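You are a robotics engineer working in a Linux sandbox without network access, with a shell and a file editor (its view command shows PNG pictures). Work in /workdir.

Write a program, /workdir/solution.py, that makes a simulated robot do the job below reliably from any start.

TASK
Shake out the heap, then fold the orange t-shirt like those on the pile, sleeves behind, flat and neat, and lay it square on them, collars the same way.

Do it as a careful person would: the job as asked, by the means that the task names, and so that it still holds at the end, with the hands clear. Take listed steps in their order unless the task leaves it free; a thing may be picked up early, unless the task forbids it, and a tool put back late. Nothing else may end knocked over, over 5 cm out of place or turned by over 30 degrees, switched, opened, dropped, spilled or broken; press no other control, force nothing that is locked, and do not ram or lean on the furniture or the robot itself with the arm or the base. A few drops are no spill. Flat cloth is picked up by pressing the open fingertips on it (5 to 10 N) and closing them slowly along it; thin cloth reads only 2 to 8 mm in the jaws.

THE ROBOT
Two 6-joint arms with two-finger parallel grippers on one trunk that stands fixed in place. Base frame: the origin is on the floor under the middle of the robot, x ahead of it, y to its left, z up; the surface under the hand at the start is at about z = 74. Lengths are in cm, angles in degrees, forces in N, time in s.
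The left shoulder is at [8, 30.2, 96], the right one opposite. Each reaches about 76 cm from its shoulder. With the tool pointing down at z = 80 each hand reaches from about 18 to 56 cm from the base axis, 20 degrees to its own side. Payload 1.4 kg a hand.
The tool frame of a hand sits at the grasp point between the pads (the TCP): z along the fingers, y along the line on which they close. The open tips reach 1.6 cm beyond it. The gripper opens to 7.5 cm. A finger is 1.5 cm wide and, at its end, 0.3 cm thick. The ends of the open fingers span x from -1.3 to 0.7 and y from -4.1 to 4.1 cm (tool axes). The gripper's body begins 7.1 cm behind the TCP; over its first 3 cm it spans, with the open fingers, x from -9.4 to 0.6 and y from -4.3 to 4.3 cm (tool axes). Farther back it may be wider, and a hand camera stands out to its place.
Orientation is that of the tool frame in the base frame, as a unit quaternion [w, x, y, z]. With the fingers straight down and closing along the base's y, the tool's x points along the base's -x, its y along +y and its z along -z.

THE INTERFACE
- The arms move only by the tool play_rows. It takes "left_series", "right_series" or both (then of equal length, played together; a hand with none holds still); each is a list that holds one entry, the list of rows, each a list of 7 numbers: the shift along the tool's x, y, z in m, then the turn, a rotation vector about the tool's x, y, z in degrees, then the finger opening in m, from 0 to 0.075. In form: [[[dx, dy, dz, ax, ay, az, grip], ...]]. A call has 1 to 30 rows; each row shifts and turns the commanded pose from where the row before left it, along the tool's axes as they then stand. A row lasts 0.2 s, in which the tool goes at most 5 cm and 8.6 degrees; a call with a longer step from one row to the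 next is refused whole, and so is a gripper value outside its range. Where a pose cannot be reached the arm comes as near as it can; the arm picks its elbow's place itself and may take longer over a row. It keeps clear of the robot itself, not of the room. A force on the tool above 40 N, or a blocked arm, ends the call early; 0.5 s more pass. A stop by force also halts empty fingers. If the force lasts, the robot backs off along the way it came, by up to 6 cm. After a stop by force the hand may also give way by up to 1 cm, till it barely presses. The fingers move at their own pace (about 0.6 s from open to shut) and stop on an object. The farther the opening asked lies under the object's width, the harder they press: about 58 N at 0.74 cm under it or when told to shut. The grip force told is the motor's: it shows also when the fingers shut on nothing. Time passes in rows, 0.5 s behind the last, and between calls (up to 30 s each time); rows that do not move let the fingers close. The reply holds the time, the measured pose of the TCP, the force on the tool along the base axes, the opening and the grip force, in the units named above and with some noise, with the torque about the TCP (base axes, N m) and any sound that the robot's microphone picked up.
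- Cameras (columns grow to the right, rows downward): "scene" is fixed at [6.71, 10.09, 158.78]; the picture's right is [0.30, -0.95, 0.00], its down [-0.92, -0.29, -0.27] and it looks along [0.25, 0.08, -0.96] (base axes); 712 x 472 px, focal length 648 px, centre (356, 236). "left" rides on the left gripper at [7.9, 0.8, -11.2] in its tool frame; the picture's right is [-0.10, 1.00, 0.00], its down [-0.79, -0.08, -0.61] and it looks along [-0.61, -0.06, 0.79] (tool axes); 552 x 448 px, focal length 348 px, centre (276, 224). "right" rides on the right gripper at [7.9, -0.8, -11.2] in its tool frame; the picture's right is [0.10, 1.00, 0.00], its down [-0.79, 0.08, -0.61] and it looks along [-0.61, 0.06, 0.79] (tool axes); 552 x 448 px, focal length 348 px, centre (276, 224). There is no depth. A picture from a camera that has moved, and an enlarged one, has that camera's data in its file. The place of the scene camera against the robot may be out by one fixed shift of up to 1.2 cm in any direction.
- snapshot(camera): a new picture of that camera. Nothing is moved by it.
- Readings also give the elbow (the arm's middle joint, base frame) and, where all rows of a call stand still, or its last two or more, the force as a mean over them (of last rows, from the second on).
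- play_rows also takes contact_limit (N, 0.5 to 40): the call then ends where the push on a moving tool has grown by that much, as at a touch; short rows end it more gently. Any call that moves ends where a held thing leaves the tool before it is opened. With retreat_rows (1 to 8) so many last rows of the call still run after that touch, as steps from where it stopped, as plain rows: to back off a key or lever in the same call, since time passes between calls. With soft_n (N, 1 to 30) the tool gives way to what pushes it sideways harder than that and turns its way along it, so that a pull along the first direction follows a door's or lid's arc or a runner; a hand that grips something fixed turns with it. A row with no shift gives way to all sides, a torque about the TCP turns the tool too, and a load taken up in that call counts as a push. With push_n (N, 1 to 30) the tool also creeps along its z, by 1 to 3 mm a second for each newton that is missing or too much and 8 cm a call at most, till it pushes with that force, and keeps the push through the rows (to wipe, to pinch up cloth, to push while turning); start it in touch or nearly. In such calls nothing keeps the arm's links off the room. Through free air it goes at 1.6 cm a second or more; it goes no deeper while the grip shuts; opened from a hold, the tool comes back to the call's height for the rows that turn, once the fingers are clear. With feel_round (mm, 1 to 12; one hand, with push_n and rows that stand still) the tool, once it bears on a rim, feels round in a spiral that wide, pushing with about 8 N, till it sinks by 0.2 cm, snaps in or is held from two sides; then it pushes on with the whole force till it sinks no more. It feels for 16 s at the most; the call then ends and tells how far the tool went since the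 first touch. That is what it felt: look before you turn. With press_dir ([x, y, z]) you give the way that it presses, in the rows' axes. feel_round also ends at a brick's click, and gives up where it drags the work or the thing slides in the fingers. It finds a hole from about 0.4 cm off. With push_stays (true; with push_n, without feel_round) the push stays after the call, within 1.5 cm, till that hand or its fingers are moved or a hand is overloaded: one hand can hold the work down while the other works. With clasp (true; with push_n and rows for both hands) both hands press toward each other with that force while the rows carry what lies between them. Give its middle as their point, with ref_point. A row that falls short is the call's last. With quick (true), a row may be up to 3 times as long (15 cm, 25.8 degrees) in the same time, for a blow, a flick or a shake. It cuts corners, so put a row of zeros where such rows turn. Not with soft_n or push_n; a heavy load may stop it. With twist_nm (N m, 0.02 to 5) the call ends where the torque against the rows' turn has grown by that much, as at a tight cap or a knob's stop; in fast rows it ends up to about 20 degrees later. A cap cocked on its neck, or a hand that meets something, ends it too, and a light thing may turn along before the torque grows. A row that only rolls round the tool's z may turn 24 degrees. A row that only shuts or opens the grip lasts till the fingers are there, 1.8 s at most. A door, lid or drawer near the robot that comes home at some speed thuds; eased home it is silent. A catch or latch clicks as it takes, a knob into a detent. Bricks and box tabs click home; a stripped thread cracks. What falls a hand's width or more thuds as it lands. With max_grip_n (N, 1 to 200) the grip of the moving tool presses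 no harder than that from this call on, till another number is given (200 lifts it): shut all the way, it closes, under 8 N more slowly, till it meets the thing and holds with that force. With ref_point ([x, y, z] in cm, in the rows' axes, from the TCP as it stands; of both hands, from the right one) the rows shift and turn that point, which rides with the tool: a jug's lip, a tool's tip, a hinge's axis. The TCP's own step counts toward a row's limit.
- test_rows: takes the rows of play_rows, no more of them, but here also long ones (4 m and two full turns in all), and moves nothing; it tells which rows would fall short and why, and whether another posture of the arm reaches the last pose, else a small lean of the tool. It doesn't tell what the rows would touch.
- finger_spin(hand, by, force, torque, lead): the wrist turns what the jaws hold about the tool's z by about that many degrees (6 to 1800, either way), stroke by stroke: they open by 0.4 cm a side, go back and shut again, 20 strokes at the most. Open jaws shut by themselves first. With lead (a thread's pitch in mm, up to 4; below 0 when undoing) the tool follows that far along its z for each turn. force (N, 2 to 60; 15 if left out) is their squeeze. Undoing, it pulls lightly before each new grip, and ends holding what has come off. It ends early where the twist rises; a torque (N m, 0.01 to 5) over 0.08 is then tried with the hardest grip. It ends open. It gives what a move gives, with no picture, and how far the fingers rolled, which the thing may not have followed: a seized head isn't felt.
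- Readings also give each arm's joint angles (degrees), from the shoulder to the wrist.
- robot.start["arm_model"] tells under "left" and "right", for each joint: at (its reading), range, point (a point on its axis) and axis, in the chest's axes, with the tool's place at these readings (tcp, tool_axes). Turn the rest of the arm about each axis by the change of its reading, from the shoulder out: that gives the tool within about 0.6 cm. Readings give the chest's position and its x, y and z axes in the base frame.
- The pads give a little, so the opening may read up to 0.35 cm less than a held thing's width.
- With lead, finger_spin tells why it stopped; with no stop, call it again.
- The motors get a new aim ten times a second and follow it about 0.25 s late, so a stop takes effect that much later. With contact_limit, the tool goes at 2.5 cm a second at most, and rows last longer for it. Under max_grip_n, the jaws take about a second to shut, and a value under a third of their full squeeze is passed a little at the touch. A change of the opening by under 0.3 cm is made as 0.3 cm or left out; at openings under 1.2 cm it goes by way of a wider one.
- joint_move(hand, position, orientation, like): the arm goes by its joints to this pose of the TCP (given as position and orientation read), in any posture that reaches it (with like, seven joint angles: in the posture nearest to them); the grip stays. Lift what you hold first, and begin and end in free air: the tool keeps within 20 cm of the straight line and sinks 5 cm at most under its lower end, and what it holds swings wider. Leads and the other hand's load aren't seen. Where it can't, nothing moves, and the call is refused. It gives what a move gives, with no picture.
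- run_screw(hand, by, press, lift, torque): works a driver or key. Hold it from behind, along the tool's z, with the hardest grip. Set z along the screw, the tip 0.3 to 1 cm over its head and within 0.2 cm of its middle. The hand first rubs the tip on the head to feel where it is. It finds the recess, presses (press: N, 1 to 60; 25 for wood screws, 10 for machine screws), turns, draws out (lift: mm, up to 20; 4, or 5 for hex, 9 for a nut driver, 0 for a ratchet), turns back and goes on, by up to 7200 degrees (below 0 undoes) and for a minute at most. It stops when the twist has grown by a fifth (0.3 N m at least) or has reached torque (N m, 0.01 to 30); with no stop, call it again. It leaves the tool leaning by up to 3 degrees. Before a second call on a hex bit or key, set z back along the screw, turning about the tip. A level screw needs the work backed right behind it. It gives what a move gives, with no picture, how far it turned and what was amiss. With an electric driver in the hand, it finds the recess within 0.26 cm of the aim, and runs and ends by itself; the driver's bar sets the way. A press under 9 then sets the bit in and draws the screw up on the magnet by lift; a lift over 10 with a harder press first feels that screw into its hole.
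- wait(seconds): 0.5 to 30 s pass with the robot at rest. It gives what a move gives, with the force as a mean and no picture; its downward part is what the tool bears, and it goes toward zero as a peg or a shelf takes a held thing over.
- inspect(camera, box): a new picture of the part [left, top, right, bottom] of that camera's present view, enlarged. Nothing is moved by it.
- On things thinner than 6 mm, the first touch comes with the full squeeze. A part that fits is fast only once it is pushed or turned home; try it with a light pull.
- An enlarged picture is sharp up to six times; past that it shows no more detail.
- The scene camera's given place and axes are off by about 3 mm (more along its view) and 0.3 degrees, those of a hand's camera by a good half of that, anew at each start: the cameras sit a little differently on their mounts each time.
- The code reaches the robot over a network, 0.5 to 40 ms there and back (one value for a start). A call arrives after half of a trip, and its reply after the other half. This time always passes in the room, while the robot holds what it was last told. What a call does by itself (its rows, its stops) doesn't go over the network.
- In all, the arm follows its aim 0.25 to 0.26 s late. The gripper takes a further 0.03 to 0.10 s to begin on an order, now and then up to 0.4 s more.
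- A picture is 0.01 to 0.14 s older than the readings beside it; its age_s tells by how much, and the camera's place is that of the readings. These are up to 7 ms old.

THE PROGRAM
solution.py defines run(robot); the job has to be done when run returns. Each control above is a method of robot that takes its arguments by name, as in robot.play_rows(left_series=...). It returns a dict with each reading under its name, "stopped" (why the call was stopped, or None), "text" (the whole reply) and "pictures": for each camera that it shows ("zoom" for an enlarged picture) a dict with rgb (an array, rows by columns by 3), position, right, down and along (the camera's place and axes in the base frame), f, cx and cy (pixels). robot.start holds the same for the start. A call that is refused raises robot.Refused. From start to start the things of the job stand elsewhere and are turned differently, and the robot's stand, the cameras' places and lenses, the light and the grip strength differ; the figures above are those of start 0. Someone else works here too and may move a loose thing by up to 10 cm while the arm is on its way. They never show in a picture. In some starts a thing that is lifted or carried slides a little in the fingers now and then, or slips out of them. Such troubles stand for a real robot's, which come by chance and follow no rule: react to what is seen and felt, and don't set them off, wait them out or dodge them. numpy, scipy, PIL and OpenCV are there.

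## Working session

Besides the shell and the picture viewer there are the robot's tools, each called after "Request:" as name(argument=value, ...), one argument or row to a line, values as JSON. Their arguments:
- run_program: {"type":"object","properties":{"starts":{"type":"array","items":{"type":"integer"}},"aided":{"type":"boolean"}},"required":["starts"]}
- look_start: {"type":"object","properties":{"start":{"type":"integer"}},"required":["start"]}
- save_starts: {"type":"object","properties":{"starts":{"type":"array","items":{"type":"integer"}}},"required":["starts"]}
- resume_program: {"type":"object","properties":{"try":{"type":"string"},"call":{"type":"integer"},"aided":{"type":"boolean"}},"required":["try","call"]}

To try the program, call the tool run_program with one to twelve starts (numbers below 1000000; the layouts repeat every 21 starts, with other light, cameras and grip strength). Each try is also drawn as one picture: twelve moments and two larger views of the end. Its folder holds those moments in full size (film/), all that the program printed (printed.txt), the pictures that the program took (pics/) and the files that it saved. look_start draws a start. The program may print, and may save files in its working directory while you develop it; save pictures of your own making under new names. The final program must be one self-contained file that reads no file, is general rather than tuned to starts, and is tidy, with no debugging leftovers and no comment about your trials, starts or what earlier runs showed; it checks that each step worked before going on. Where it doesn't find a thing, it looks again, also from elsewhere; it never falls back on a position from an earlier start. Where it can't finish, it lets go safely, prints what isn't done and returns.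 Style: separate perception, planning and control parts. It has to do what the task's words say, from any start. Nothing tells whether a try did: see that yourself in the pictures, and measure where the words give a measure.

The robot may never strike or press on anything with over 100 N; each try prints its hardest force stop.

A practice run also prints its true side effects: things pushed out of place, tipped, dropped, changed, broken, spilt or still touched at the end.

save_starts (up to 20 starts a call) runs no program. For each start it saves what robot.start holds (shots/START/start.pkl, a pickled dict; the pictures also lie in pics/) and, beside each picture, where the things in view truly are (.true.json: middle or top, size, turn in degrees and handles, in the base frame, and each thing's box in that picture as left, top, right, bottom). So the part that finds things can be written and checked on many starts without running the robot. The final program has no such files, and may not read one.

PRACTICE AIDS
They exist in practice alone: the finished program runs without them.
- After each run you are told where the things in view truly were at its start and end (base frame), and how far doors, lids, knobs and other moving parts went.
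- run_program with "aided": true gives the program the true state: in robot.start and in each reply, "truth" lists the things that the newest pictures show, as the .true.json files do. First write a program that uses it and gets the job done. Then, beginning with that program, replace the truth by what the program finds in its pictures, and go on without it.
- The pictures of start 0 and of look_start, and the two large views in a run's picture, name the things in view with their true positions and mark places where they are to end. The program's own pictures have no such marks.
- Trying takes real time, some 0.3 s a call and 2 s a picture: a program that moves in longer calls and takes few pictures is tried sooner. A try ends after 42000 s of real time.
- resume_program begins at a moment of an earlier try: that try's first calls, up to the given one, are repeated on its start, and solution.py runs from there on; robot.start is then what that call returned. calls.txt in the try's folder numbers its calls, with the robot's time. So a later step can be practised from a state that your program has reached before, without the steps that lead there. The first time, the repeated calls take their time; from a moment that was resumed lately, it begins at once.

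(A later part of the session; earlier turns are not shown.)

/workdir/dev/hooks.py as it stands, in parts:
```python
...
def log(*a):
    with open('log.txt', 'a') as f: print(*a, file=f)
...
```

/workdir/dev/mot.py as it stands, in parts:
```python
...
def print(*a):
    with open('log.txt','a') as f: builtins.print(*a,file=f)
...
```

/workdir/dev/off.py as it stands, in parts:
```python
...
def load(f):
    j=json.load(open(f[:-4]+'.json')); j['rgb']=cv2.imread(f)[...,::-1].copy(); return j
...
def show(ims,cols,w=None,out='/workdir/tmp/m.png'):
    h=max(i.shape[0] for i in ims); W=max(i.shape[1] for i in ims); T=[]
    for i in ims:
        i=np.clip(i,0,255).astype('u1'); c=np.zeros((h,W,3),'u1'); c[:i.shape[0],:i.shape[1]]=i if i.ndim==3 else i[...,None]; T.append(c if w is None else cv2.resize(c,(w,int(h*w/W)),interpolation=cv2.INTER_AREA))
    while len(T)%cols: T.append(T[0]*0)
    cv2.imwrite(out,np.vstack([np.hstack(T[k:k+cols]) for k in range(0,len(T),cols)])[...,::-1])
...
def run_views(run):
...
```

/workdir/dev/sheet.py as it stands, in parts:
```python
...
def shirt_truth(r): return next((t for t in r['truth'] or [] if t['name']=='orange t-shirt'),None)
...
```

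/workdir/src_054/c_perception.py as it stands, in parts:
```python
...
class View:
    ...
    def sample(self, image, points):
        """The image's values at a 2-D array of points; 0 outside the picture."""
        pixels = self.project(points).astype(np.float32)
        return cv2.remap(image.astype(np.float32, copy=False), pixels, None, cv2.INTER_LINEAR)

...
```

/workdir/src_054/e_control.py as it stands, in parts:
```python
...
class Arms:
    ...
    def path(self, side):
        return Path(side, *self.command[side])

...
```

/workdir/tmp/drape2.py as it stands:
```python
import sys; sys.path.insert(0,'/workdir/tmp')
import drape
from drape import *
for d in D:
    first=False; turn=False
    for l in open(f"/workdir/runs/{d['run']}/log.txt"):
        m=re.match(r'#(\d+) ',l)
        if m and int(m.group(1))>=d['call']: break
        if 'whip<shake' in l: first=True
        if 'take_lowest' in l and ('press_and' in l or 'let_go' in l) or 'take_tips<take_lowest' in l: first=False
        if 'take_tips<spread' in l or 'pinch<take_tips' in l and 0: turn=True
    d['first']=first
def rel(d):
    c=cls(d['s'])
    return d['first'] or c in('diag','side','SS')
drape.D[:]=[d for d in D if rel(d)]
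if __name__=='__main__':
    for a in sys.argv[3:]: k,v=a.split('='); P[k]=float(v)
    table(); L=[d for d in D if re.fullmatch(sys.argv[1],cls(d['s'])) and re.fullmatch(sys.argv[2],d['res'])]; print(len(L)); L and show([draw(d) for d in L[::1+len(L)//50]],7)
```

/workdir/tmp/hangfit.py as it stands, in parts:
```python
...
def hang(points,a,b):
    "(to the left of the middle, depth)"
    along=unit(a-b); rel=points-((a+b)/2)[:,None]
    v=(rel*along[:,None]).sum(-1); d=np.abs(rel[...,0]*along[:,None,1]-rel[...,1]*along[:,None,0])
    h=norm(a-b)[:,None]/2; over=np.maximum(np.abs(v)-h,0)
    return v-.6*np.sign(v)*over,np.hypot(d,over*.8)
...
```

```bash
cd /workdir; rm -f tmp/m.png; time python3 tmp/drape2.py '.*' 'upper|fallback' wh=3; cat tmp/fake4.py; cat dev/t_all.py; cat dev/dry.sh
```

```text
   HN {'diag': 26, 'diag unseen': 3, 'fallback': 2, 'MISS unseen': 1}
   HN~ {'fallback': 6, 'MISS': 2, 'NECK': 1, 'diag': 1, 'MISS unseen': 1}
   NH~ {'MISS': 1}
   SS {'hem ok': 56, 'upper': 12, 'fallback': 7, 'MISS': 2}
   diag {'SS': 48, 'fallback': 7, 'SS unseen': 3, 'MISS unseen': 3, 'OVERLAP': 2, 'diag': 1, 'MISS': 1}
   diag~ {'SS': 12, 'fallback': 10, 'MISS': 2, 'MISS unseen': 1}
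   side {'SS': 15, 'upper': 2, 'diag': 1}
   side~ {'MISS': 1}
46
_S={'pile':Place(*true_pile(START)),'spans':[76,58,70,44,72,44,72,44],'dots':[None,1],'hem':[None,None,1,1,1],'err':[vec(1.5,-2,4)]}
find_pile=lambda views,guess,search:(guess or _S['pile'],1.0)
hand_error=lambda *a:(vec(0,0,0),vec(1.2,-.8))
overhang=lambda *a:0
def _taut(self,ridge,place,h):
    r=Ridge(_S['spans'].pop(0)/2); self.carry(r.way(place,[(0,h)])); return r
Arms.tauten=_taut
class Outline:
    def __init__(s,views,pile,height=0):
        a=np.radians(np.arange(0,360,10)); s.rim=s.spots=vec(42,12)+12*np.stack([np.cos(a),np.sin(a)],1); s.by_table=np.ones(36,bool)&(START%2==1); s.views=views
    def tip(s,d,near=None): return near if near is not None else vec(33,22 if len(_S['spans'])%2 else 8) if d[0]<-.9 else vec(34,0)+10*d*vec(0,1)*(d[1]>0)
    def inward(s,spot): return unit(vec(50,16)-spot) if abs(spot[1])>.1 else vec(0,1)
    def hem(s): return (vec(31,39),vec(32,-6)) if _S['hem'].pop(0) else None
    def body(s,place): return place,46.4
    def top_half(s,place): return place.moved(-2.5),36.5,-23,23
def find_dot(views,near,h):
    if _S['dots'] and _S['dots'].pop(0) is None: return None
    return near+vec(2.7,0)*(h<74.5)
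knit_heading=lambda v,near,h: near.heading+(_S['err'].pop()[2] if h>80 and _S['err'] else 0)
TIME_ALLOWED = 950.0
_le = Job.lay_error
def _lay_error(self):
    e = _le(self); tr(self, None, tag='laid'); return e
Job.lay_error = _lay_error
_cp = Job.check_packet
def _check(self, slack):
    self.park(); tr(self, None, tag='free'); _cp(self, slack)
Job.check_packet = _check
_Job = Job
def go(robot):
    global Job
    job = make_job(robot); _D['limit'] = TIME_ALLOWED + 300
    Job = lambda robot: job
    _run(robot); tr(job, None, tag='end')
#!/bin/bash
mkdir -p /workdir/tmp/dry; cd /workdir/tmp/dry; rm -f log.txt; python3 /workdir/dev/mock.py "$@" 2>&1 | tail -8; grep -A12 CRASH log.txt; grep -E "WARN|TROUBLE" log.txt | head -12; grep ' t=' log.txt | tail -1 | cut -c1-60
real	0m13.005s
user	0m11.509s
sys	0m1.692s
```

View /workdir/tmp/m.png

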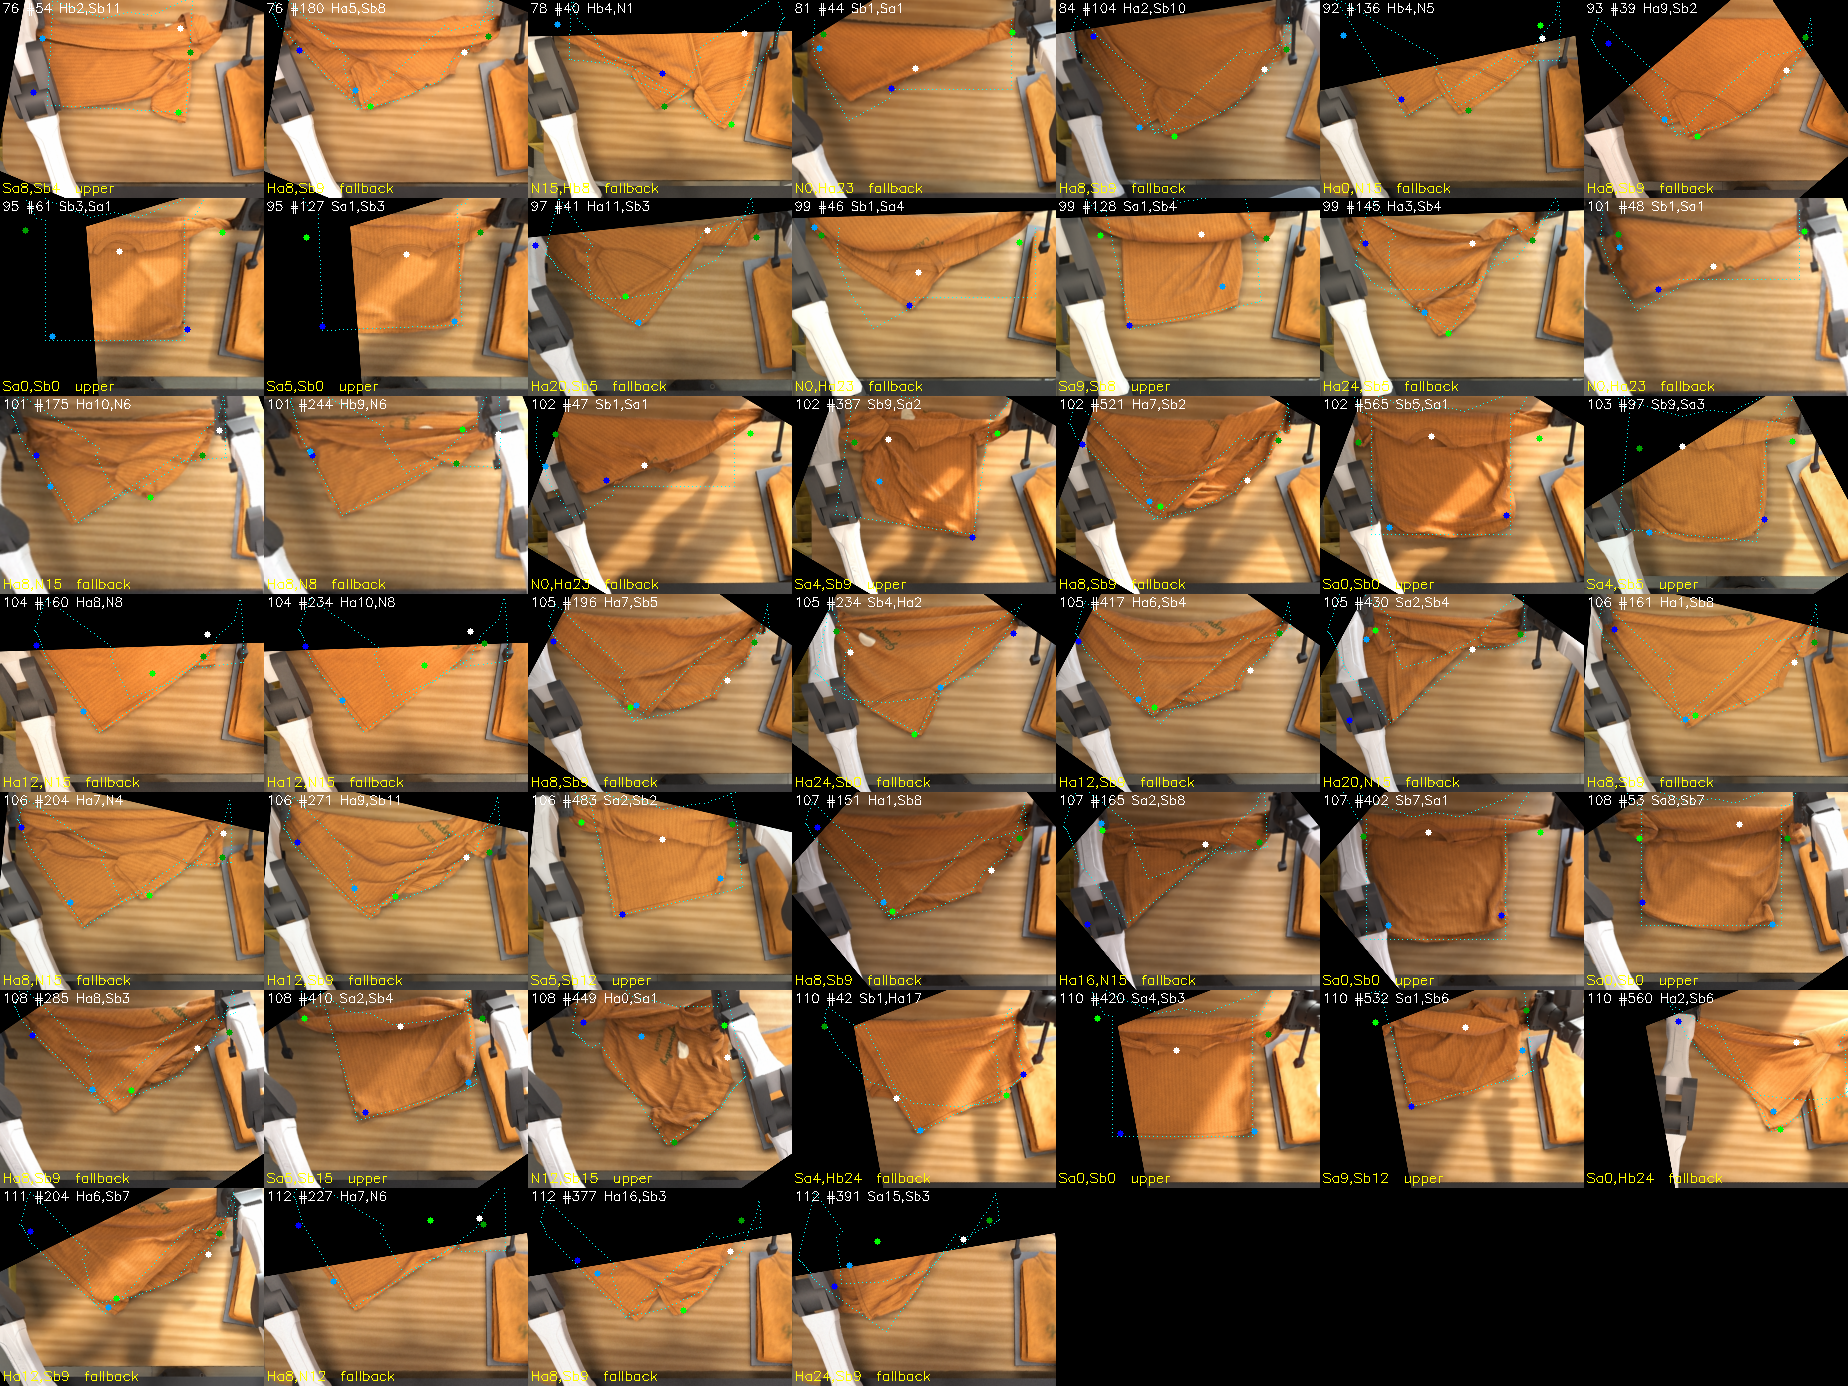

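```bash
cd /workdir; cat tmp/held.py; cat dev/off.py | head -60; python3 - <<'E'
import pickle
D=pickle.load(open('/workdir/tmp/hang.pkl','rb')); d=D[5]
print({k:(getattr(v,'shape',v)) for k,v in d.items()})
E
ls tmp/*.py | tr '\n' ' '; grep -l hang.pkl tmp/*.py
```

```text
import sys; sys.path.insert(0,'/workdir/dev')
from sheet import *
N=['Ha','Hb','Sb','Sa','N']
def ident(r,side):
    t=shirt_truth(r)
    if not t: return '?'
    p,R=r['poses'][side]; tip=p+1.6*R[:,2]
    d=[norm(vec(*c)-tip) for c in t['own_corners']+[t['neck']]]; k=int(np.argmin(d))
    if r['state']['command'][side][2]>0: return '-'
    return f'{N[k]}{d[k]:.0f}'
def seq(run):
    out=[]; R=pickle.load(open(f'/workdir/runs/{run}/views.pkl','rb'))
    for r in R:
        if r['camera']!='scene' or r['zoom']: continue
        w=r['who']
        if 'lay_away' in w: s=f"({ident(r,LEFT)},{ident(r,RIGHT)})"
        elif 'take_tail' in w: s=f"[{ident(r,LEFT)},{ident(r,RIGHT)}]"
        elif 'spread' in w and 'survey' in w:
            t=shirt_truth(r); s=('UP' if t['own_corners'][0][1]>t['own_corners'][1][1] else 'DOWN')+f"{t['lies_open']:.2f}\n       " if t else 'F?'
        else: continue
        if not out or re.sub(r'\d','',out[-1])!=re.sub(r'\d','',s) or 1 and abs(r['call']-last)>4: out.append(s)
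        last=r['call']
    return out
import re
if __name__=='__main__':
  for d in sorted(sum((glob.glob(f'/workdir/runs/{p}_start*') for p in sys.argv[1:]),[]),key=lambda d:int(d.split('start')[1])):
    run=d.split('/')[-1]; print(run[9:],' '.join(seq(run)))
import sys,json,glob,pickle,os,time; sys.path.insert(0,'/workdir/dev')
from sol import *
np.set_printoptions(suppress=True,precision=1,linewidth=200)
CAM={LEFT:(vec(7.9,.8,-11.2),np.array([[-.1,.995,0],[-.79,-.08,-.61],[-.61,-.06,.79]])),RIGHT:(vec(7.9,-.8,-11.2),np.array([[.1,.995,0],[-.79,.08,-.61],[-.61,.06,.79]]))}
def load(f):
    j=json.load(open(f[:-4]+'.json')); j['rgb']=cv2.imread(f)[...,::-1].copy(); return j
def view(f,gap=0.0,side=None,wood=None):
    p=load(f); side=side or next((a for a in SIDES if f.endswith(a+'.png')),None)
    if side is None: return View(p,None,wood)
    A=np.array([p['right'],p['down'],p['along']]); U,_,V=np.linalg.svd(A.T@CAM[side][1]); F=U@V
    return View(p,(vec(*p['position'])-F@CAM[side][0],F,gap),wood)
def paint(v):
    c=v.cloth[...,None]*vec(255,80,0)+v.wood[...,None]*vec(60,160,60)+v.grey[...,None]*vec(110,110,130)
    return np.clip(c,0,255).astype('u1')
def show(ims,cols,w=None,out='/workdir/tmp/m.png'):
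    h=max(i.shape[0] for i in ims); W=max(i.shape[1] for i in ims); T=[]
    for i in ims:
        i=np.clip(i,0,255).astype('u1'); c=np.zeros((h,W,3),'u1'); c[:i.shape[0],:i.shape[1]]=i if i.ndim==3 else i[...,None]; T.append(c if w is None else cv2.resize(c,(w,int(h*w/W)),interpolation=cv2.INTER_AREA))
    while len(T)%cols: T.append(T[0]*0)
    cv2.imwrite(out,np.vstack([np.hstack(T[k:k+cols]) for k in range(0,len(T),cols)])[...,::-1])
def truth(s):
    "things by name for a layout"
    out={}
    for k in (s,s%21,s%21+21):
        for f in sorted(glob.glob(f'/workdir/shots/{k}/pics/*.true.json')):
            for t in json.load(open(f))['things']:
                n=t['name']+(' low' if t['name'].startswith('folded') and t['centre'][2]<77 else ''); out.setdefault(n,t)
    return out
def true_pile(s):
    T=truth(s); t=T.get('folded orange t-shirt') or T.get('shirt board')
    return None if t is None else Place(vec(*t['centre'][:2]),t['yaw']+90)
def true_pile(s):
    T=truth(s); t=T.get('folded orange t-shirt') or T.get('shirt board')
    for f in [] if t else glob.glob('/workdir/runs/030_start*/data.pkl'):
        if int(f.split('start')[1].split('/')[0])%21==s%21:
            for e in pickle.load(open(f,'rb')):
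                if e[0]=='truth':
                    for x in e[2] or []:
                        if x['name'].startswith('folded') and x['centre'][2]>77: t=t or x
    return None if t is None else Place(vec(*t['centre'][:2]),t['yaw']+90)
def run_views(run):
    "the Views of a dev run, with their records"
    out=[]
    R=pickle.load(open(f'/workdir/runs/{run}/views.pkl','rb')); F=sorted(glob.glob(f'/workdir/runs/{run}/pics/*.png'))
    for r,f in zip(R,F[len(F)-len(R):]):
        assert f.endswith(('zoom' if r['zoom'] else r['camera'])+'.png'),f
        r['load']=(lambda f=f,r=r,wood='run': View(load(f),r['hand'],r['wood'] if isinstance(wood,str) else wood)); r['file']=f; out.append(r)
    return out
{'run': '042_start76', 'call': 122, 's': 'Sb3,Sa3', 'c': (105, 170), 'w': (105, 170), 'tips': {'left': array([68.18624072, 46.82971173, 82.51478461]), 'right': array([ 67.53200942, -15.38490739,  81.82148056])}, 'cmd': {'left': array([69.        , 47.79428471, 82.4       ]), 'right': array([ 69.        , -15.79428471,  82.4       ])}, 'marks': (5, 3), 'hem': (array([32.5, 37.5]), array([34.75, -3.5 ])), 'rim': (803, 2), 'bt': (803,), 'im': (198, 264, 3), 'pile': (array([ 42.79670831, -31.88088409]), np.float64(8.41545156645688)), 'dot': None, 'A': ()}
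tmp/adddepth.py tmp/b.py tmp/bench.py tmp/bench2.py tmp/chroma.py tmp/cl.py tmp/cls.py tmp/cov.py tmp/drape.py tmp/drape2.py tmp/edge.py tmp/fake.py tmp/fake2.py tmp/fake3.py tmp/fake4.py tmp/feat.py tmp/feat2.py tmp/fit1.py tmp/fit2.py tmp/fit3.py tmp/fitclear.py tmp/fl.py tmp/gaps.py tmp/hangdata.py tmp/hangfit.py tmp/hangpol.py tmp/held.py tmp/heldsheet.py tmp/hemviews.py tmp/idx.py tmp/jpose.py tmp/jx.py tmp/k.py tmp/kin0.py tmp/kopt.py tmp/layerr.py tmp/laymap.py tmp/laymap2.py tmp/laymap3.py tmp/lv.py tmp/ov.py tmp/ov2.py tmp/pd.py tmp/pileshape.py tmp/pk.py tmp/pk2.py tmp/pl.py tmp/plot.py tmp/poly.py tmp/pushsim.py tmp/pz.py tmp/rect.py tmp/reg.py tmp/reg2.py tmp/regress.py tmp/sidepinch.py tmp/stiff.py tmp/t1.py tmp/t10.py tmp/t11.py tmp/t12.py tmp/t2.py tmp/t3.py tmp/t4.py tmp/t5.py tmp/t6.py tmp/t7.py tmp/t8.py tmp/t9.py tmp/tab.py tmp/tt.py tmp/v1.py tmp/v2.py tmp/v3.py tmp/variants.py tmp/view.py tmp/wc.py tmp/who.py tmp/wl.py tmp/x0.py tmp/adddepth.py
tmp/drape.py
tmp/hangdata.py
tmp/hangfit.py
```

```bash
cd /workdir; python3 tmp/held.py 054 | cut -c1-420; cat dev/hooks.py
```

```text
101 [-,Sa14] [Sb1,-] (Sb1,Sa1) (Hb11,Sa1) (Ha1,Sa1) [Hb0,-] (Hb0,N6) (Ha4,N7) (Hb8,N7) DOWN0.67
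        [Ha10,-] (Ha10,N6) (Hb8,N6) (Ha8,N5) UP0.63
        [Hb17,-] (Hb9,N6) (Ha9,N7) (Hb18,N7) (Hb7,N7) (Ha15,N7) UP0.57
        [Hb18,-] (Hb10,N6) (Ha8,N6) (Hb7,N6) DOWN0.63
        [Ha11,-] (Ha9,N8) (Ha9,Sb2) (Sa1,Sb2) UP0.93
       
102 [-,Sa14] [Sb1,-] (Sb1,Sa1) (Hb9,Sa2) (Ha1,Sa2) (Ha1,Sb4) (Sa8,Sb4) UP0.86
        [-,Sb2] [Sa1,-] (Sa1,Hb9) (Sa1,Ha1) (Sb1,Ha1) (Sa6,Ha1) (Sa10,Sb5) UP0.90
        [Sa18,-] [-,Ha2] (Sb7,Ha2) (Sb9,Sa2) (Sb12,Ha4) DOWN0.82
        [Ha1,-] (Ha1,N1) (Hb2,N1) (Ha5,N1) UP0.67
        [Ha5,-] (Ha6,Sb2) (Hb6,Sb2) (Hb6,Sa1) (Sb5,Sa1) (Hb10,Sa1) [-,Sb0] (Ha4,Sb0)
103 [-,Sb7] [Ha1,-] [Ha1,-] (Ha1,N3) (Hb1,N3) (Hb1,Sa3) (Sb9,Sa3) (Hb10,Sa2) (Ha10,Sa2) [-,Sb2] (Ha1,Sb2) (Sa9,Sb1) UP0.92
       
104 [-,Ha8] [Hb4,-] (Hb4,Sa4) (Sb1,Sa5) DOWN0.90
        [Ha1,-] (Ha1,N2) (Hb1,N3) (Ha2,N3) UP0.74
        [Ha7,-] (Ha8,Sb8) (Ha8,N8) (Hb7,Sb7) (Hb7,N10) (Ha8,N7) UP0.65
        [Ha9,-] (Ha10,N8) (Hb8,Sb7) (Hb10,N7) (Ha10,Sb8) (Ha9,N9) (Ha10,Sb4) (Ha9,N8) UP0.61
        [Hb19,-] (Hb12,Sb7) (Ha9,N9) (Ha9,Sa1) (Sb4,Sa1) DOWN0.94
        [Ha3,-] (Ha3,N3) (Hb1,N2) (Ha3,N2) UP0.71
       
105 [-,Ha8] [Sb2,-] (Sb2,Sa2) (Ha1,Sa2) (Ha1,Sb3) (Ha1,N8) (Sb7,Sa12) DOWN0.90
        [Ha2,-] (Ha2,N0) (Hb2,N0) (Ha2,N0) UP0.76
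        [Ha6,-] (Ha7,Sb5) UP0.38
        [Sb4,-] (Sb4,Ha2) (Sa1,Ha1) (Sb2,Ha1) (Sb2,Sa3) [Hb7,-] (Hb6,Sa1) (Sb3,Sa1) DOWN0.90
        [Ha1,-] (Ha2,N4) (Hb1,N4) (Ha3,N4) UP0.66
        [Ha6,-] (Ha5,Sb4) (Sa2,Sb4) (Ha10,Sb4) (Sa11,Hb1) (Ha10,Sb9) [Hb1,-] (Hb1,N8) (Hb2,Sa4) (Hb1,Sb7)
106 [-,Ha5] [Sb2,-] (Sb3,Ha8) (Sb3,Sa5) DOWN0.90
        [Ha1,-] (Ha1,N2) (Hb1,N2) (Ha1,N2) UP0.78
        [Ha1,-] (Ha1,Sb7) (Hb2,Sb7) (Hb2,N8) [Ha6,-] (Ha7,N4) (Hb6,N5) (Ha8,N4) UP0.68
        [Ha8,-] (Ha8,Sb9) (Hb7,Sb7) (Ha8,Sb9) (Ha8,Sa2) (Sb2,Sa2) DOWN0.92
        [Ha1,-] (Ha1,N3) (Hb2,N3) (Ha2,N3) [Ha4,-] (Ha3,N2) (Hb4,N2) (Ha8,N2) [Ha10,-] (Ha10,Sb1) (Sa2,Sb2) (Ha1,Sb2) UP0.44
        [-,Hb9] [Sa15,-]
107 [-,Ha18] [Sb4,-] (Sb5,Ha9) (Sb5,Sa7) DOWN0.92
        [Ha2,-] (Ha2,N3) (Hb3,N3) (Ha2,N3) UP0.74
        [Ha1,-] (Ha1,Sb8) (Sa2,Sb8) (Ha10,Sb9) (Sa10,Hb0) (Ha15,Sb10) [Hb1,-] (Hb1,N1) (Ha3,N1) (Hb3,N1) DOWN0.72
        [Ha6,-] (Ha5,N2) (Hb6,N2) (Ha9,N2) UP0.66
        [Hb11,-] (Hb9,N4) (Hb13,Sa1) (Sb7,Sa1) (Hb12,Sa1) (Ha11,Sb1) [Sa2,-] (Sa3,Sb1) UP0.91
       
108 [-,Sb7] [Sa9,-] (Sa7,Hb3) (Sa8,Sb7) (Sa4,Hb10) (Sb2,Hb10) (Sb2,Sa1) DOWN0.88
        [Ha2,-] (Ha3,N5) (Hb2,N6) (Ha1,N6) UP0.77
        [Ha2,-] (Ha3,N8) (Hb7,N7) (Ha7,N8) UP0.67
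        [Ha8,-] (Ha8,Sb3) (Hb8,Sb4) (Ha9,Sb3) (Ha9,Sa1) (Sb4,Sa1) DOWN0.93
        [Ha1,-] (Ha1,Sb4) (Sa2,Sb4) (Ha1,Sb4) (Ha0,Sa1) (Ha1,Sb2) [Sa14,-] (N12,Hb1) (Sa15,Hb1) (N11,Ha1) (Sb2,Ha1) (Sb2,Sa2) DOWN0.90
        [Ha1,-] (Ha1,N2)
109 [-,Ha11] [Sb5,-] (Sb4,Sa2) DOWN0.58
        [Ha7,-] (Ha6,Sb5) (Sa2,Sb5) UP0.92
       
110 [-,Sa11] [Sb1,-] (Sb1,Ha8) (Sb1,Hb1) (Sa1,Hb1) (Sb6,Hb1) UP0.80
        [Ha3,-] (Ha3,N3) (Hb3,N3) (Ha3,N3) UP0.81
        [-,Sb10] [Sa1,-] (Sa1,Sb5) [-,Hb17] [Sa3,-] (Sa3,Hb6) (Sa3,Ha1) (Sb2,Ha1) (Sa4,Ha1) (Sa4,Sb3) UP0.86
        [Ha0,-] (Ha0,Sb5) (Sa1,Sb5) UP0.81
        [Ha2,-] (Ha2,Sb6) (Sa1,Sb6) (Ha2,Sb6) (Ha1,Sa2) (Ha1,Sb2) [Sa7,-]
111 [-,Sb8] [Ha1,-] (Ha2,N11) (Hb2,N9) (Hb2,Sa2) (Sb1,Sa2) DOWN0.94
        [Ha4,-] (Ha3,N3) (Hb3,N2) (Ha2,N2) UP0.79
        [Ha5,-] (Ha6,Sb7) (Hb4,Sb7) (Ha4,Sb6) (Ha6,Sa1) (Ha6,Sb3) [Sa2,-] (Sa3,Hb2) (Sa3,Sb7) UP0.86
       
112 [-,Sa10] [Hb4,-] (Hb4,Sa6) (Sb2,Sa6) DOWN0.89
        [Ha2,-] (Ha3,N3) (Hb1,N3) (Ha2,N3) UP0.72
        [Ha2,-] (Ha2,N4) (Hb3,N5) (Ha8,N4) UP0.69
        [Ha8,-] (Ha7,N6) (Hb7,N6) (Ha9,N6) UP0.67
        [Ha12,-] (Ha9,N12) (Hb7,N6) (Ha10,N13) UP0.59
        [Ha18,-] (Ha10,Sb3) (Hb8,Sb3) (Sa15,Sb3) (Ha7,Sb2) [-,Hb20] (N8,Hb16) UP0.65
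       
# ---- development only
import time as _time, pickle as _pickle, sys as _sys, os as _os, glob as _glob, traceback as _tb
np.set_printoptions(suppress=True, precision=1, linewidth=250)
_D = {'t': _time.time(), 'calls': 0, 'job': None, 'ck': [], 'views': [], 'truth': None}
def log(*a):
    with open('log.txt', 'a') as f: print(*a, file=f)
def _who():
    f = _sys._getframe(2); names = []
    while f and f.f_code.co_name not in ('run', 'go'):
        if f.f_code.co_name not in ('play', 'follow', '<listcomp>', '<genexpr>', '_view', 'glance'): names.append(f.f_code.co_name)
        f = f.f_back
    return '<'.join(names[:3])
def _truth(r):
    out = ''
    for t in r.get('truth') or []:
        if t['name'] == 'orange t-shirt' and _os.environ.get('NOT'): pass
        elif t['name'] == 'orange t-shirt': out += f" T {t['own_corners']} neck {t['neck']} open {t['lies_open']} top {t['top_z']}"
        elif t['name'].startswith(('folded', 'shirt board')): out += f" P{t['centre'][2]:.0f} {t['centre'][:2]} {t['yaw'] + 90}"
    return out
class TimeUp(BaseException): pass
class Spy:
    def __init__(s, robot): s.r = robot; s.start = robot.start; s.Refused = robot.Refused
    def __getattr__(s, name):
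        def call(**kw):
            if _D.get('last', {}).get('clock', 0) > _D.get('limit', 1e9): raise TimeUp()
            _D['calls'] += 1; r = getattr(s.r, name)(**kw); _D['last'] = r
            return r
        return call
def _state(job):
    return {'command': dict(job.arms.command), 'woods': dict(job.eyes.wood_colours),
            'job': {k: (('Place', v.origin, v.heading) if isinstance(v, Place) else v) for k, v in job.__dict__.items() if k not in ('arms', 'eyes')}}
def note(kind, *a):
    if kind == 'check':
        b, poses, first = a; n = len(next(iter(poses.values()))[first:first + 30])
        for side, steps in poses.items():
            P = np.array([s[0] for s in steps[first:first + n]]); m = margins(side, P, np.array([s[1] for s in steps[first:first + n]])); m[P[:, 2] < 77.5, -1] = 0
            if m.min() < -3.5: k = m.min(1).argmin(); log('WARN reach', _who(), side, P[k], m[k].argmin(), round(m.min(), 1))
        cl = min(clearance(*[(poses[s][k] if s in poses else b.command[s])[:2] for s in SIDES]) for k in range(first, first + n))
        if cl < 2: log('WARN clearance', _who(), round(cl, 1))
    elif kind == 'moved':
        b, poses = a; r = b.state; out = f"#{_D['calls']} [{_who()}] {_time.time() - _D['t']:.0f}s t={r['clock']}"; _D['t'] = _time.time()
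        for s in poses:
            p, R = b.pose(s); out += f" | {s[0]} {p} e{p - b.command[s][0]} {angle_between(R, b.command[s][1]):.0f}d F{np.round(r[s + '_wrist_force']).astype(int)} g{b.gap(s)}"
        for l in r['text'].split('\n'):
            if l and not (l.startswith(('left_', 'right_', 'chest', 'clock')) or 'joints allow' in l): out += '\n    ! ' + l
        log(out)
        if _D['job']:
            _D['ck'].append((r['clock'], list(r['left_position']) + list(r['right_position']), _state(_D['job']))); _pickle.dump(_D['ck'], open('ck.pkl', 'wb'))
    elif kind == 'outline': pass
    elif kind == 'hover':
        F = _D['job'].arms.command[a[0]][1]; log('   hover', a[0][0], a[1].spot, f'c{a[1].closing:.0f} yaw {yaw_of(F):.0f} lean {np.degrees(np.arccos(min(1, -F[2, 2]))):.0f} shift', a[2])
        _D['views'][-1]['pinch'] = (tuple(a[1]), a[2]); _pickle.dump(_D['views'], open('views.pkl', 'wb'))
    elif kind == 'step':
        log('   step', round(a[0], 1), *[f"{s[0]} {e}" for s, e in a[1].items()], _truth(_D['job'].arms.robot.snapshot(camera='right')) if 0 else '')
    elif kind == 'view':
        cam, pic, v = a; r = _D['last']
        _D['views'].append({'call': _D['calls'], 'camera': cam, 'zoom': 'zoom' in r['pictures'], 'who': _who(), 'hand': v.hand, 'wood': v.wood_colour, 'truth': r.get('truth'),
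                            'poses': {s: _D['job'].arms.pose(s) for s in SIDES}, 'state': _state(_D['job'])})
        _pickle.dump(_D['views'], open('views.pkl', 'wb')); t = _truth(r)
        log(f"#{_D['calls']} see {cam}{'(zoom)' if 'zoom' in r['pictures'] else ''}{t if t != _D['truth'] else ''}"); _D['truth'] = t or _D['truth']
    else:
        log('  ', kind, *[(f'({x.origin[0]:.1f},{x.origin[1]:.1f},{x.heading:.1f})' if isinstance(x, Place) else round(float(x), 2) if isinstance(x, (float, np.floating)) else x) for x in a])
def make_job(robot, resume=None):
    if resume and LEFT not in robot.start['pictures']: robot.start['pictures'][LEFT] = robot.snapshot(camera=LEFT)['pictures'][LEFT]
    job = _D['job'] = Job(Spy(robot))
    if resume:
        r = robot.start; key = np.array(list(r['left_position']) + list(r['right_position']))
        ck = [c for f in _glob.glob(f'/workdir/runs/{resume}/ck.pkl') for c in _pickle.load(open(f, 'rb'))]
        c = min(ck, key=lambda c: abs(c[0] - r['clock']) + norm(key - c[1])); log('restore', c[0], r['clock'], norm(key - c[1]))
        job.arms.command = c[2]['command']; job.eyes.wood_colours = c[2]['woods']
        job.__dict__.update({k: (Place(*v[1:]) if isinstance(v, tuple) and v[:1] == ('Place',) else v) for k, v in c[2]['job'].items()})
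    return job
_run = run
def run(robot):
    try: go(robot)
    except Trouble as e: log('TROUBLE', e)
    except TimeUp: log('TIME UP')
    except Exception: log('CRASH', _tb.format_exc())

def ticket(n):
    for k in range(n):
        try: _os.close(_os.open(f'/workdir/tmp/tk/{k}', _os.O_CREAT | _os.O_EXCL)); return k
        except FileExistsError: pass
    return 0

def tr(job, place, cams=('scene',), tag=''):
    job.eyes.glance(cams[0]); T = _D['last'].get('truth') or []; t = [x for x in T if x['name'] == 'orange t-shirt']
    P = [x for x in T if x['name'].startswith('folded') and x['centre'][2] > 77]
    if place is None: place = Place(vec(*P[0]['centre'][:2]), P[0]['yaw'] + 90) if P else job.pile
    for t in t: log('   LOCAL', tag, 'own', [np.round(place.local(vec(*c)), 1).tolist() for c in t['own_corners'] + [t['neck']]], 'box', [np.round(place.local(vec(*c)), 1).tolist() for c in t['corners']], t['lies_open'], t['top_z'])
```

```bash
cd /workdir; cat dev/sheet.py | head -50; cat > tmp/fl2.py <<'E'
import sys; sys.path.insert(0,'/workdir/dev')
from sheet import *
import re
ims=[]
for d in sorted(glob.glob('/workdir/runs/05[24]_start*'),key=lambda d:int(d.split('start')[1])):
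    run=d.split('/')[-1]; R=run_views(run); L=open(d+'/log.txt').read().split('\n')
    groups=[]
    for r in R:
        if 'spread' in r['who'] and 'survey' in r['who'] and r['camera']=='scene' and not r['zoom']: groups.append([r])
        elif groups and r['call']-groups[-1][-1]['call']<5 and ('survey' in r['who']): groups[-1].append(r)
    for g in groups:
        t=shirt_truth(g[0])
        if not t or t['lies_open']<.795 or t['own_corners'][0][1]<t['own_corners'][1][1]: continue
        k=next(i for i,l in enumerate(L) if l.startswith(f"#{g[0]['call']} "))
        body=next((l for l in L[k:k+30] if l.strip().startswith('body')),''); sp=next((l for l in L[k:k+40] if l.strip().startswith('spread')),'')
        print(run[9:],g[0]['call'],t['lies_open'],sp.strip(),'|',body.strip()[:230])
        X,Y=np.meshgrid(np.arange(100,15,-.33),np.arange(60,-28,-.33),indexing='ij'); P=np.stack([X,Y,X*0+74.5],-1); im=np.zeros(X.shape+(3,)); 
        for r in g[::-1]:
            if r['zoom']: continue
            v=r['load'](); f=v.sample(v.free,P)>.9; im[f]=v.sample(v.rgb,P)[f]
        im=np.ascontiguousarray(im.astype('u1'))
        for k,q in enumerate(t['own_corners']+[t['neck']]): cv2.circle(im,(int((60-q[1])/.33),int((100-q[0])/.33)),3,(0,0,255),-1)
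        cv2.putText(im,f"{run[9:]} #{g[0]['call']} {t['lies_open']} {'REJ' if 'None' in sp else ''}",(2,14),0,.5,(255,255,255),1); ims.append(im)
show(ims,7)
E
rm -f tmp/m.png; python3 tmp/fl2.py
```

```text
"python3 dev/sheet.py WHO RUN... : top views of the scene pictures taken in WHO"
from off import *
def ortho(v,z=74.6,x=(12,95),y=(-30,62),s=3.3):
    P=at_height(np.stack(np.meshgrid(np.arange(x[1],x[0],-1/s),np.arange(y[1],y[0],-1/s),indexing='ij'),-1),z)
    im=np.ascontiguousarray(v.sample(v.rgb,P).clip(0,255).astype('u1'))
    return im,(lambda p:(int(round((y[1]-p[1])*s)),int(round((x[1]-p[0])*s))))
def shirt_truth(r): return next((t for t in r['truth'] or [] if t['name']=='orange t-shirt'),None)
def groups(run,who):
    R=run_views(run); out=[]
    for k,r in enumerate(R):
        if r['camera']=='scene' and not r['zoom'] and any(w in r['who'] for w in who.split(',')):
            out.append([r]+([R[k+1]] if k+1<len(R) and R[k+1]['zoom'] else []))
    return out
def pile_of(r): return Place(*r['state']['job']['pile'][1:])
if __name__=='__main__':
    ims=[]
    for run in sys.argv[2:]:
        for g in groups(run,sys.argv[1]):
            V=[r['load']() for r in g]; im,px=ortho(V[0]); t=shirt_truth(g[0])
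            try:
                o=Outline(V,pile_of(g[0]))
                for p in o.rim[::3]: cv2.circle(im,px(p),0,(0,255,255),-1)
            except Trouble: pass
            if t:
                for k,c in enumerate(t['own_corners']+[t['neck']]):
                    q=V[0].through(vec(*c)[None],74.6)[0]; cv2.circle(im,px(q),3,[(0,0,255),(0,160,255),(0,160,0),(0,255,0),(255,255,255)][k],-1)
            cv2.putText(im,run.split('start')[1]+' #%d'%g[0]['call'],(4,14),0,.5,(255,255,255),1); ims.append(im)
    show(ims,min(6,len(ims)))
def loc(r,P,z,u=(-8,42),w=(-32,32),s=9):
    v=r['load'](); raw=load(r['file'])['rgb']
    G=np.stack(np.meshgrid(np.arange(u[1],u[0],-1/s),np.arange(w[1],w[0],-1/s),indexing='ij'),-1)
    im=np.ascontiguousarray(v.sample(np.float32(raw),at_height(P.origin+G@P.axes,z)).clip(0,255).astype('u1'))
    return im,(lambda a,b:(int(round((w[1]-b)*s)),int(round((u[1]-a)*s))))
def on_pile(r,P=None,s=9,z=79.8):
    P=P or pile_of(r); im,px=loc(r,P,z,(-25,25),(-22,22),s)
    cv2.rectangle(im,px(18.6,14.3),px(-18.6,-14.3),(0,255,255),1); return im
88 127 0.86 spread (20.8,15.8,6.2) None [44.5  2.1] | body (22.5,16.0,6.2) 42.74 42.75 [-3.2 -2.6 -2.  -2.2 -1.9 -1.8 -1.7 -1.4 -1.  -0.5  0.1  0.2  0.5] [-22.9 -22.7 -22.5 -22.2 -21.9 -21.5 -21.6 -21.4 -21.5 -21.3] [22.6 22.7 22.6 22.1 22.  21.7 21.6 21.3 21.2 21.4]
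88 183 0.92 spread (21.7,15.7,1.8) 47.19 [46.7 -0.3] | body (22.5,15.8,1.8) 47.19 46.44 [-0.8 -0.9 -0.8 -0.7 -0.6 -0.6 -0.7 -0.6 -0.8 -0.7 -0.8 -1.  -1.2] [-23.2 -23.3 -23.3 -23.2 -23.3 -23.4 -23.5 -23.6 -23.7 -23.5] [23.  23.2 23.3 23.2 23.4 23.3 23.5 23.6 23.5 23.4]
89 180 0.86 spread (22.9,16.8,2.3) 46.21 [47.  -0.9] | body (22.5,16.7,2.3) 46.21 44.48 [0.1 0.2 0.3 0.4 0.3 0.4 0.5 0.4 0.5 0.7 0.8 0.9 0.8] [-21.9 -22.3 -22.2 -22.3 -22.7 -22.8 -22.9 -23.  -23.2 -23.3] [22.  22.2 22.3 22.4 22.5 22.7 22.8 23.2 23.3 23.2]
90 70 0.85 spread (21.4,13.8,2.1) 44.96 [46.8 -0.7] | body (22.5,13.8,2.1) 44.96 44.2 [ 2.4 -1.2 -1.2 -1.3 -1.2 -1.1 -1.  -0.9 -0.5 -0.9 -0.8 -1.1 -1.8] [-21.4 -22.3 -21.9 -22.2 -22.6 -22.7 -22.8 -22.7 -22.3 -21.9] [22.3 22.2 22.1 22.2 22.3 22.2 22.4 22.5 22.7 22.8]
93 65 0.88 spread (21.9,15.3,3.6) 45.48 [46.  -1.8] | body (22.5,15.3,3.6) 45.48 45.03 [-0.6 -0.9 -0.7 -0.8 -0.6 -0.7 -0.5 -0.5 -0.6 -0.4 -0.5 -0.8 -1.3] [-21.9 -22.3 -22.8 -23.  -22.9 -22.8 -22.8 -22.7 -22.6 -22.8] [22.1 22.4 22.7 22.6 22.6 22.7 22.8 22.8 22.8 22.7]
94 79 0.89 spread (23.8,15.6,0.2) 45.9 [47.7 -1.3] | body (24.0,15.7,0.2) 45.9 45.9 [-0.5 -0.5 -0.2 -0.2 -0.2 -0.2 -0.2  0.1 -0.2 -0.2 -0.2 -0.4 -0.6] [-22.9 -23.2 -23.2 -23.2 -23.2 -23.2 -23.  -23.  -23.  -22.8] [23.  23.2 23.2 23.2 23.2 23.2 22.9 22.9 22.9 22.9]
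95 148 0.92 spread (21.2,16.5,-2.3) 46.46 [46.6 -0.8] | body (22.5,16.5,-2.3) 46.46 45.73 [-1.3 -1.6 -1.7 -1.6 -1.7 -1.9 -1.7 -1.3 -1.2 -1.1 -1.2 -0.8 -0.7] [-22.  -22.9 -23.  -23.1 -23.  -22.9 -23.  -23.2 -23.3 -23.4] [22.2 22.6 22.9 23.1 23.2 23.1 22.9 23.  23.4 23.3]
97 158 0.89 spread (22.0,15.1,5.6) 46.66 [45.8 -0.8] | body (22.5,15.1,5.6) 46.66 46.66 [-2.  -1.7 -1.7 -1.4 -1.1 -0.8 -0.5 -0.2  0.1  0.4  0.7  0.7  0.8] [-23.4 -23.4 -23.3 -23.3 -23.4 -23.4 -23.4 -23.4 -23.3 -23.3] [23.3 23.5 23.6 23.4 23.3 23.3 23.2 23.2 23.4 23.4]
100 78 0.86 spread (21.8,16.7,-0.1) 46.65 [44.7 -0.2] | body (22.5,16.6,-0.1) 46.65 43.9 [ 0.1  0.1 -0.2 -0.4 -0.7 -0.7 -0.7 -0.7 -0.7 -0.7 -0.7 -0.5 -2. ] [-20.8 -21.8 -22.  -22.5 -22.5 -22.8 -23.  -23.2 -23.2 -23.5] [20.9 21.9 22.1 22.4 22.6 22.6 22.9 23.2 23.4 23.4]
101 446 0.93 spread (22.6,16.8,0.4) 47.41 [47.3  0.5] | body (22.5,16.8,0.4) 47.41 46.66 [ 0.2  0.2  0.2  0.2  0.3  0.3  0.1  0.1  0.1 -0.1 -0.1 -0.3 -0.6] [-23.  -23.3 -23.3 -23.3 -23.4 -23.4 -23.4 -23.7 -23.7 -23.7] [23.1 23.3 23.3 23.3 23.3 23.5 23.5 23.5 23.7 23.9]
102 121 0.86 spread (21.3,15.8,1.5) 44.94 [46.8  0.1] | body (22.5,15.9,1.5) 44.94 42.95 [-0.4 -0.6 -0.8 -0.9 -0.9 -1.  -1.2 -1.4 -1.3 -1.5 -1.9 -2.  -2.2] [-22.3 -22.1 -21.2 -21.3 -21.4 -21.4 -22.3 -22.8 -22.4 -23.3] [21.2 21.3 21.5 21.7 21.8 22.  22.2 22.3 22.5 22.4]
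102 247 0.9 spread (22.5,14.7,-0.2) 46.9 [47.5  1.5] | body (22.5,14.6,-0.2) 46.9 46.65 [ 0.1  0.4  0.4  0.3  0.3  0.1  0.  -0.2 -0.2 -0.2 -0.3 -0.3 -0.5] [-23.3 -23.3 -23.5 -23.5 -23.5 -23.5 -23.2 -23.2 -23.5 -25.9] [23.3 23.4 23.4 23.4 23.4 23.4 23.4 23.4 23.5 23.5]
103 177 0.92 spread (21.5,15.9,1.1) 46.42 [46.9 -1.2] | body (22.5,16.0,1.1) 46.42 45.92 [-1.  -0.7 -0.7 -0.9 -1.1 -1.  -1.2 -1.2 -1.1 -1.  -1.  -0.7 -0.6] [-22.8 -22.8 -22.9 -29.4 -23.  -23.  -23.1 -23.2 -23.2 -23.3] [22.4 22.8 23.  23.2 23.2 23.1 23.1 23.3 23.2 23.2]
107 478 0.91 spread (22.1,14.3,3.7) 46.79 [46.4 -0.7] | body (22.5,14.3,3.7) 46.79 45.8 [-1.4 -1.2 -1.  -0.8 -0.6 -0.4 -0.5 -0.3 -0.1 -0.2  0.  -0.3 -0.5] [-22.9 -22.8 -23.  -23.  -22.9 -23.1 -23.3 -23.2 -23.4 -23.4] [22.6 23.  23.3 23.1 22.9 23.  23.  23.5 23.4 23.4]
109 109 0.92 spread (21.8,15.4,1.6) 46.42 [46.9  0.2] | body (22.5,15.4,1.6) 46.42 45.2 [-0.7 -0.6 -0.5 -0.7 -0.6 -0.8 -0.7 -0.6 -0.8 -0.7 -0.9 -1.  -1.5] [-22.5 -22.6 -22.7 -22.8 -22.8 -22.9 -23.  -23.1 -23.2 -23.5] [22.9 22.3 23.  22.7 22.8 22.8 22.9 23.3 23.2 23.2]
110 110 0.8 spread (24.5,16.6,-1.1) None None | body (22.5,16.6,-1.1) 56.41 54.43 [ 0.9  1.8  1.8  2.   2.4  1.9  2.   2.5  2.7  3.1  3.6 -0.8 -1.3] [-26.7 -27.1 -27.6 -27.8 -31.  -29.9 -27.6 -28.5 -28.  -27.7] [26.5 27.3 27.9 28.4 28.5 28.8 29.1 28.7 27.5 27. ]
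110 207 0.81 spread (21.3,15.8,-0.1) 46.4 [46.   2.6] | body (22.5,16.1,-0.1) 46.4 43.15 [-1.9 -1.2 -1.2 -0.9 -0.9 -0.9 -1.  -1.2 -1.2 -1.2 -1.5 -1.7 -1.7] [-21.3 -21.6 -21.8 -21.8 -22.1 -22.1 -22.1 -23.1 -27.8 -22.6] [21.1 21.6 21.8 21.8 22.1 22.3 22.6 22.6 22.6 22.8]
110 441 0.86 spread (22.2,15.8,-2.0) None [46.7  2.8] | body (22.5,15.9,-2.0) 49.96 45.46 [ 0.2  0.1 -0.   0.1 -0.  -0.1 -0.5 -0.3 -0.4 -0.5 -0.6 -0.7 -1.6] [-22.2 -22.8 -22.8 -22.7 -22.8 -26.2 -22.3 -22.2 -25.4 -25.3] [22.  22.3 22.7 23.3 23.4 23.8 24.1 24.5 24.8 25.2]
110 493 0.81 spread (22.0,16.1,-3.7) None [46.6  2.9] | body (22.5,16.3,-3.7) 48.51 43.56 [ 0.9  0.7  0.5  0.4  0.4 -0.3 -0.5 -0.9 -1.1 -1.3 -1.5 -2.  -2.9] [-22.2 -21.7 -22.1 -22.1 -22.6 -24.2 -23.8 -23.6 -24.9 -24.7] [20.3 21.5 22.2 22.7 23.1 23.6 24.  24.2 24.1 24.3]
111 329 0.86 spread (22.5,16.4,-7.5) 45.89 [45.9 -1.1] | body (22.6,16.2,-7.5) 45.89 44.62 [ 2.3  1.7  1.5  0.9  0.7  0.3 -0.1 -0.2 -0.6 -0.8 -1.2 -1.5 -1.7] [-22.  -22.  -22.4 -23.7 -25.9 -24.6 -23.3 -23.  -22.6 -22.5] [22.6 22.8 22.6 22.8 22.8 22.8 23.  23.1 23.2 23.2]
```

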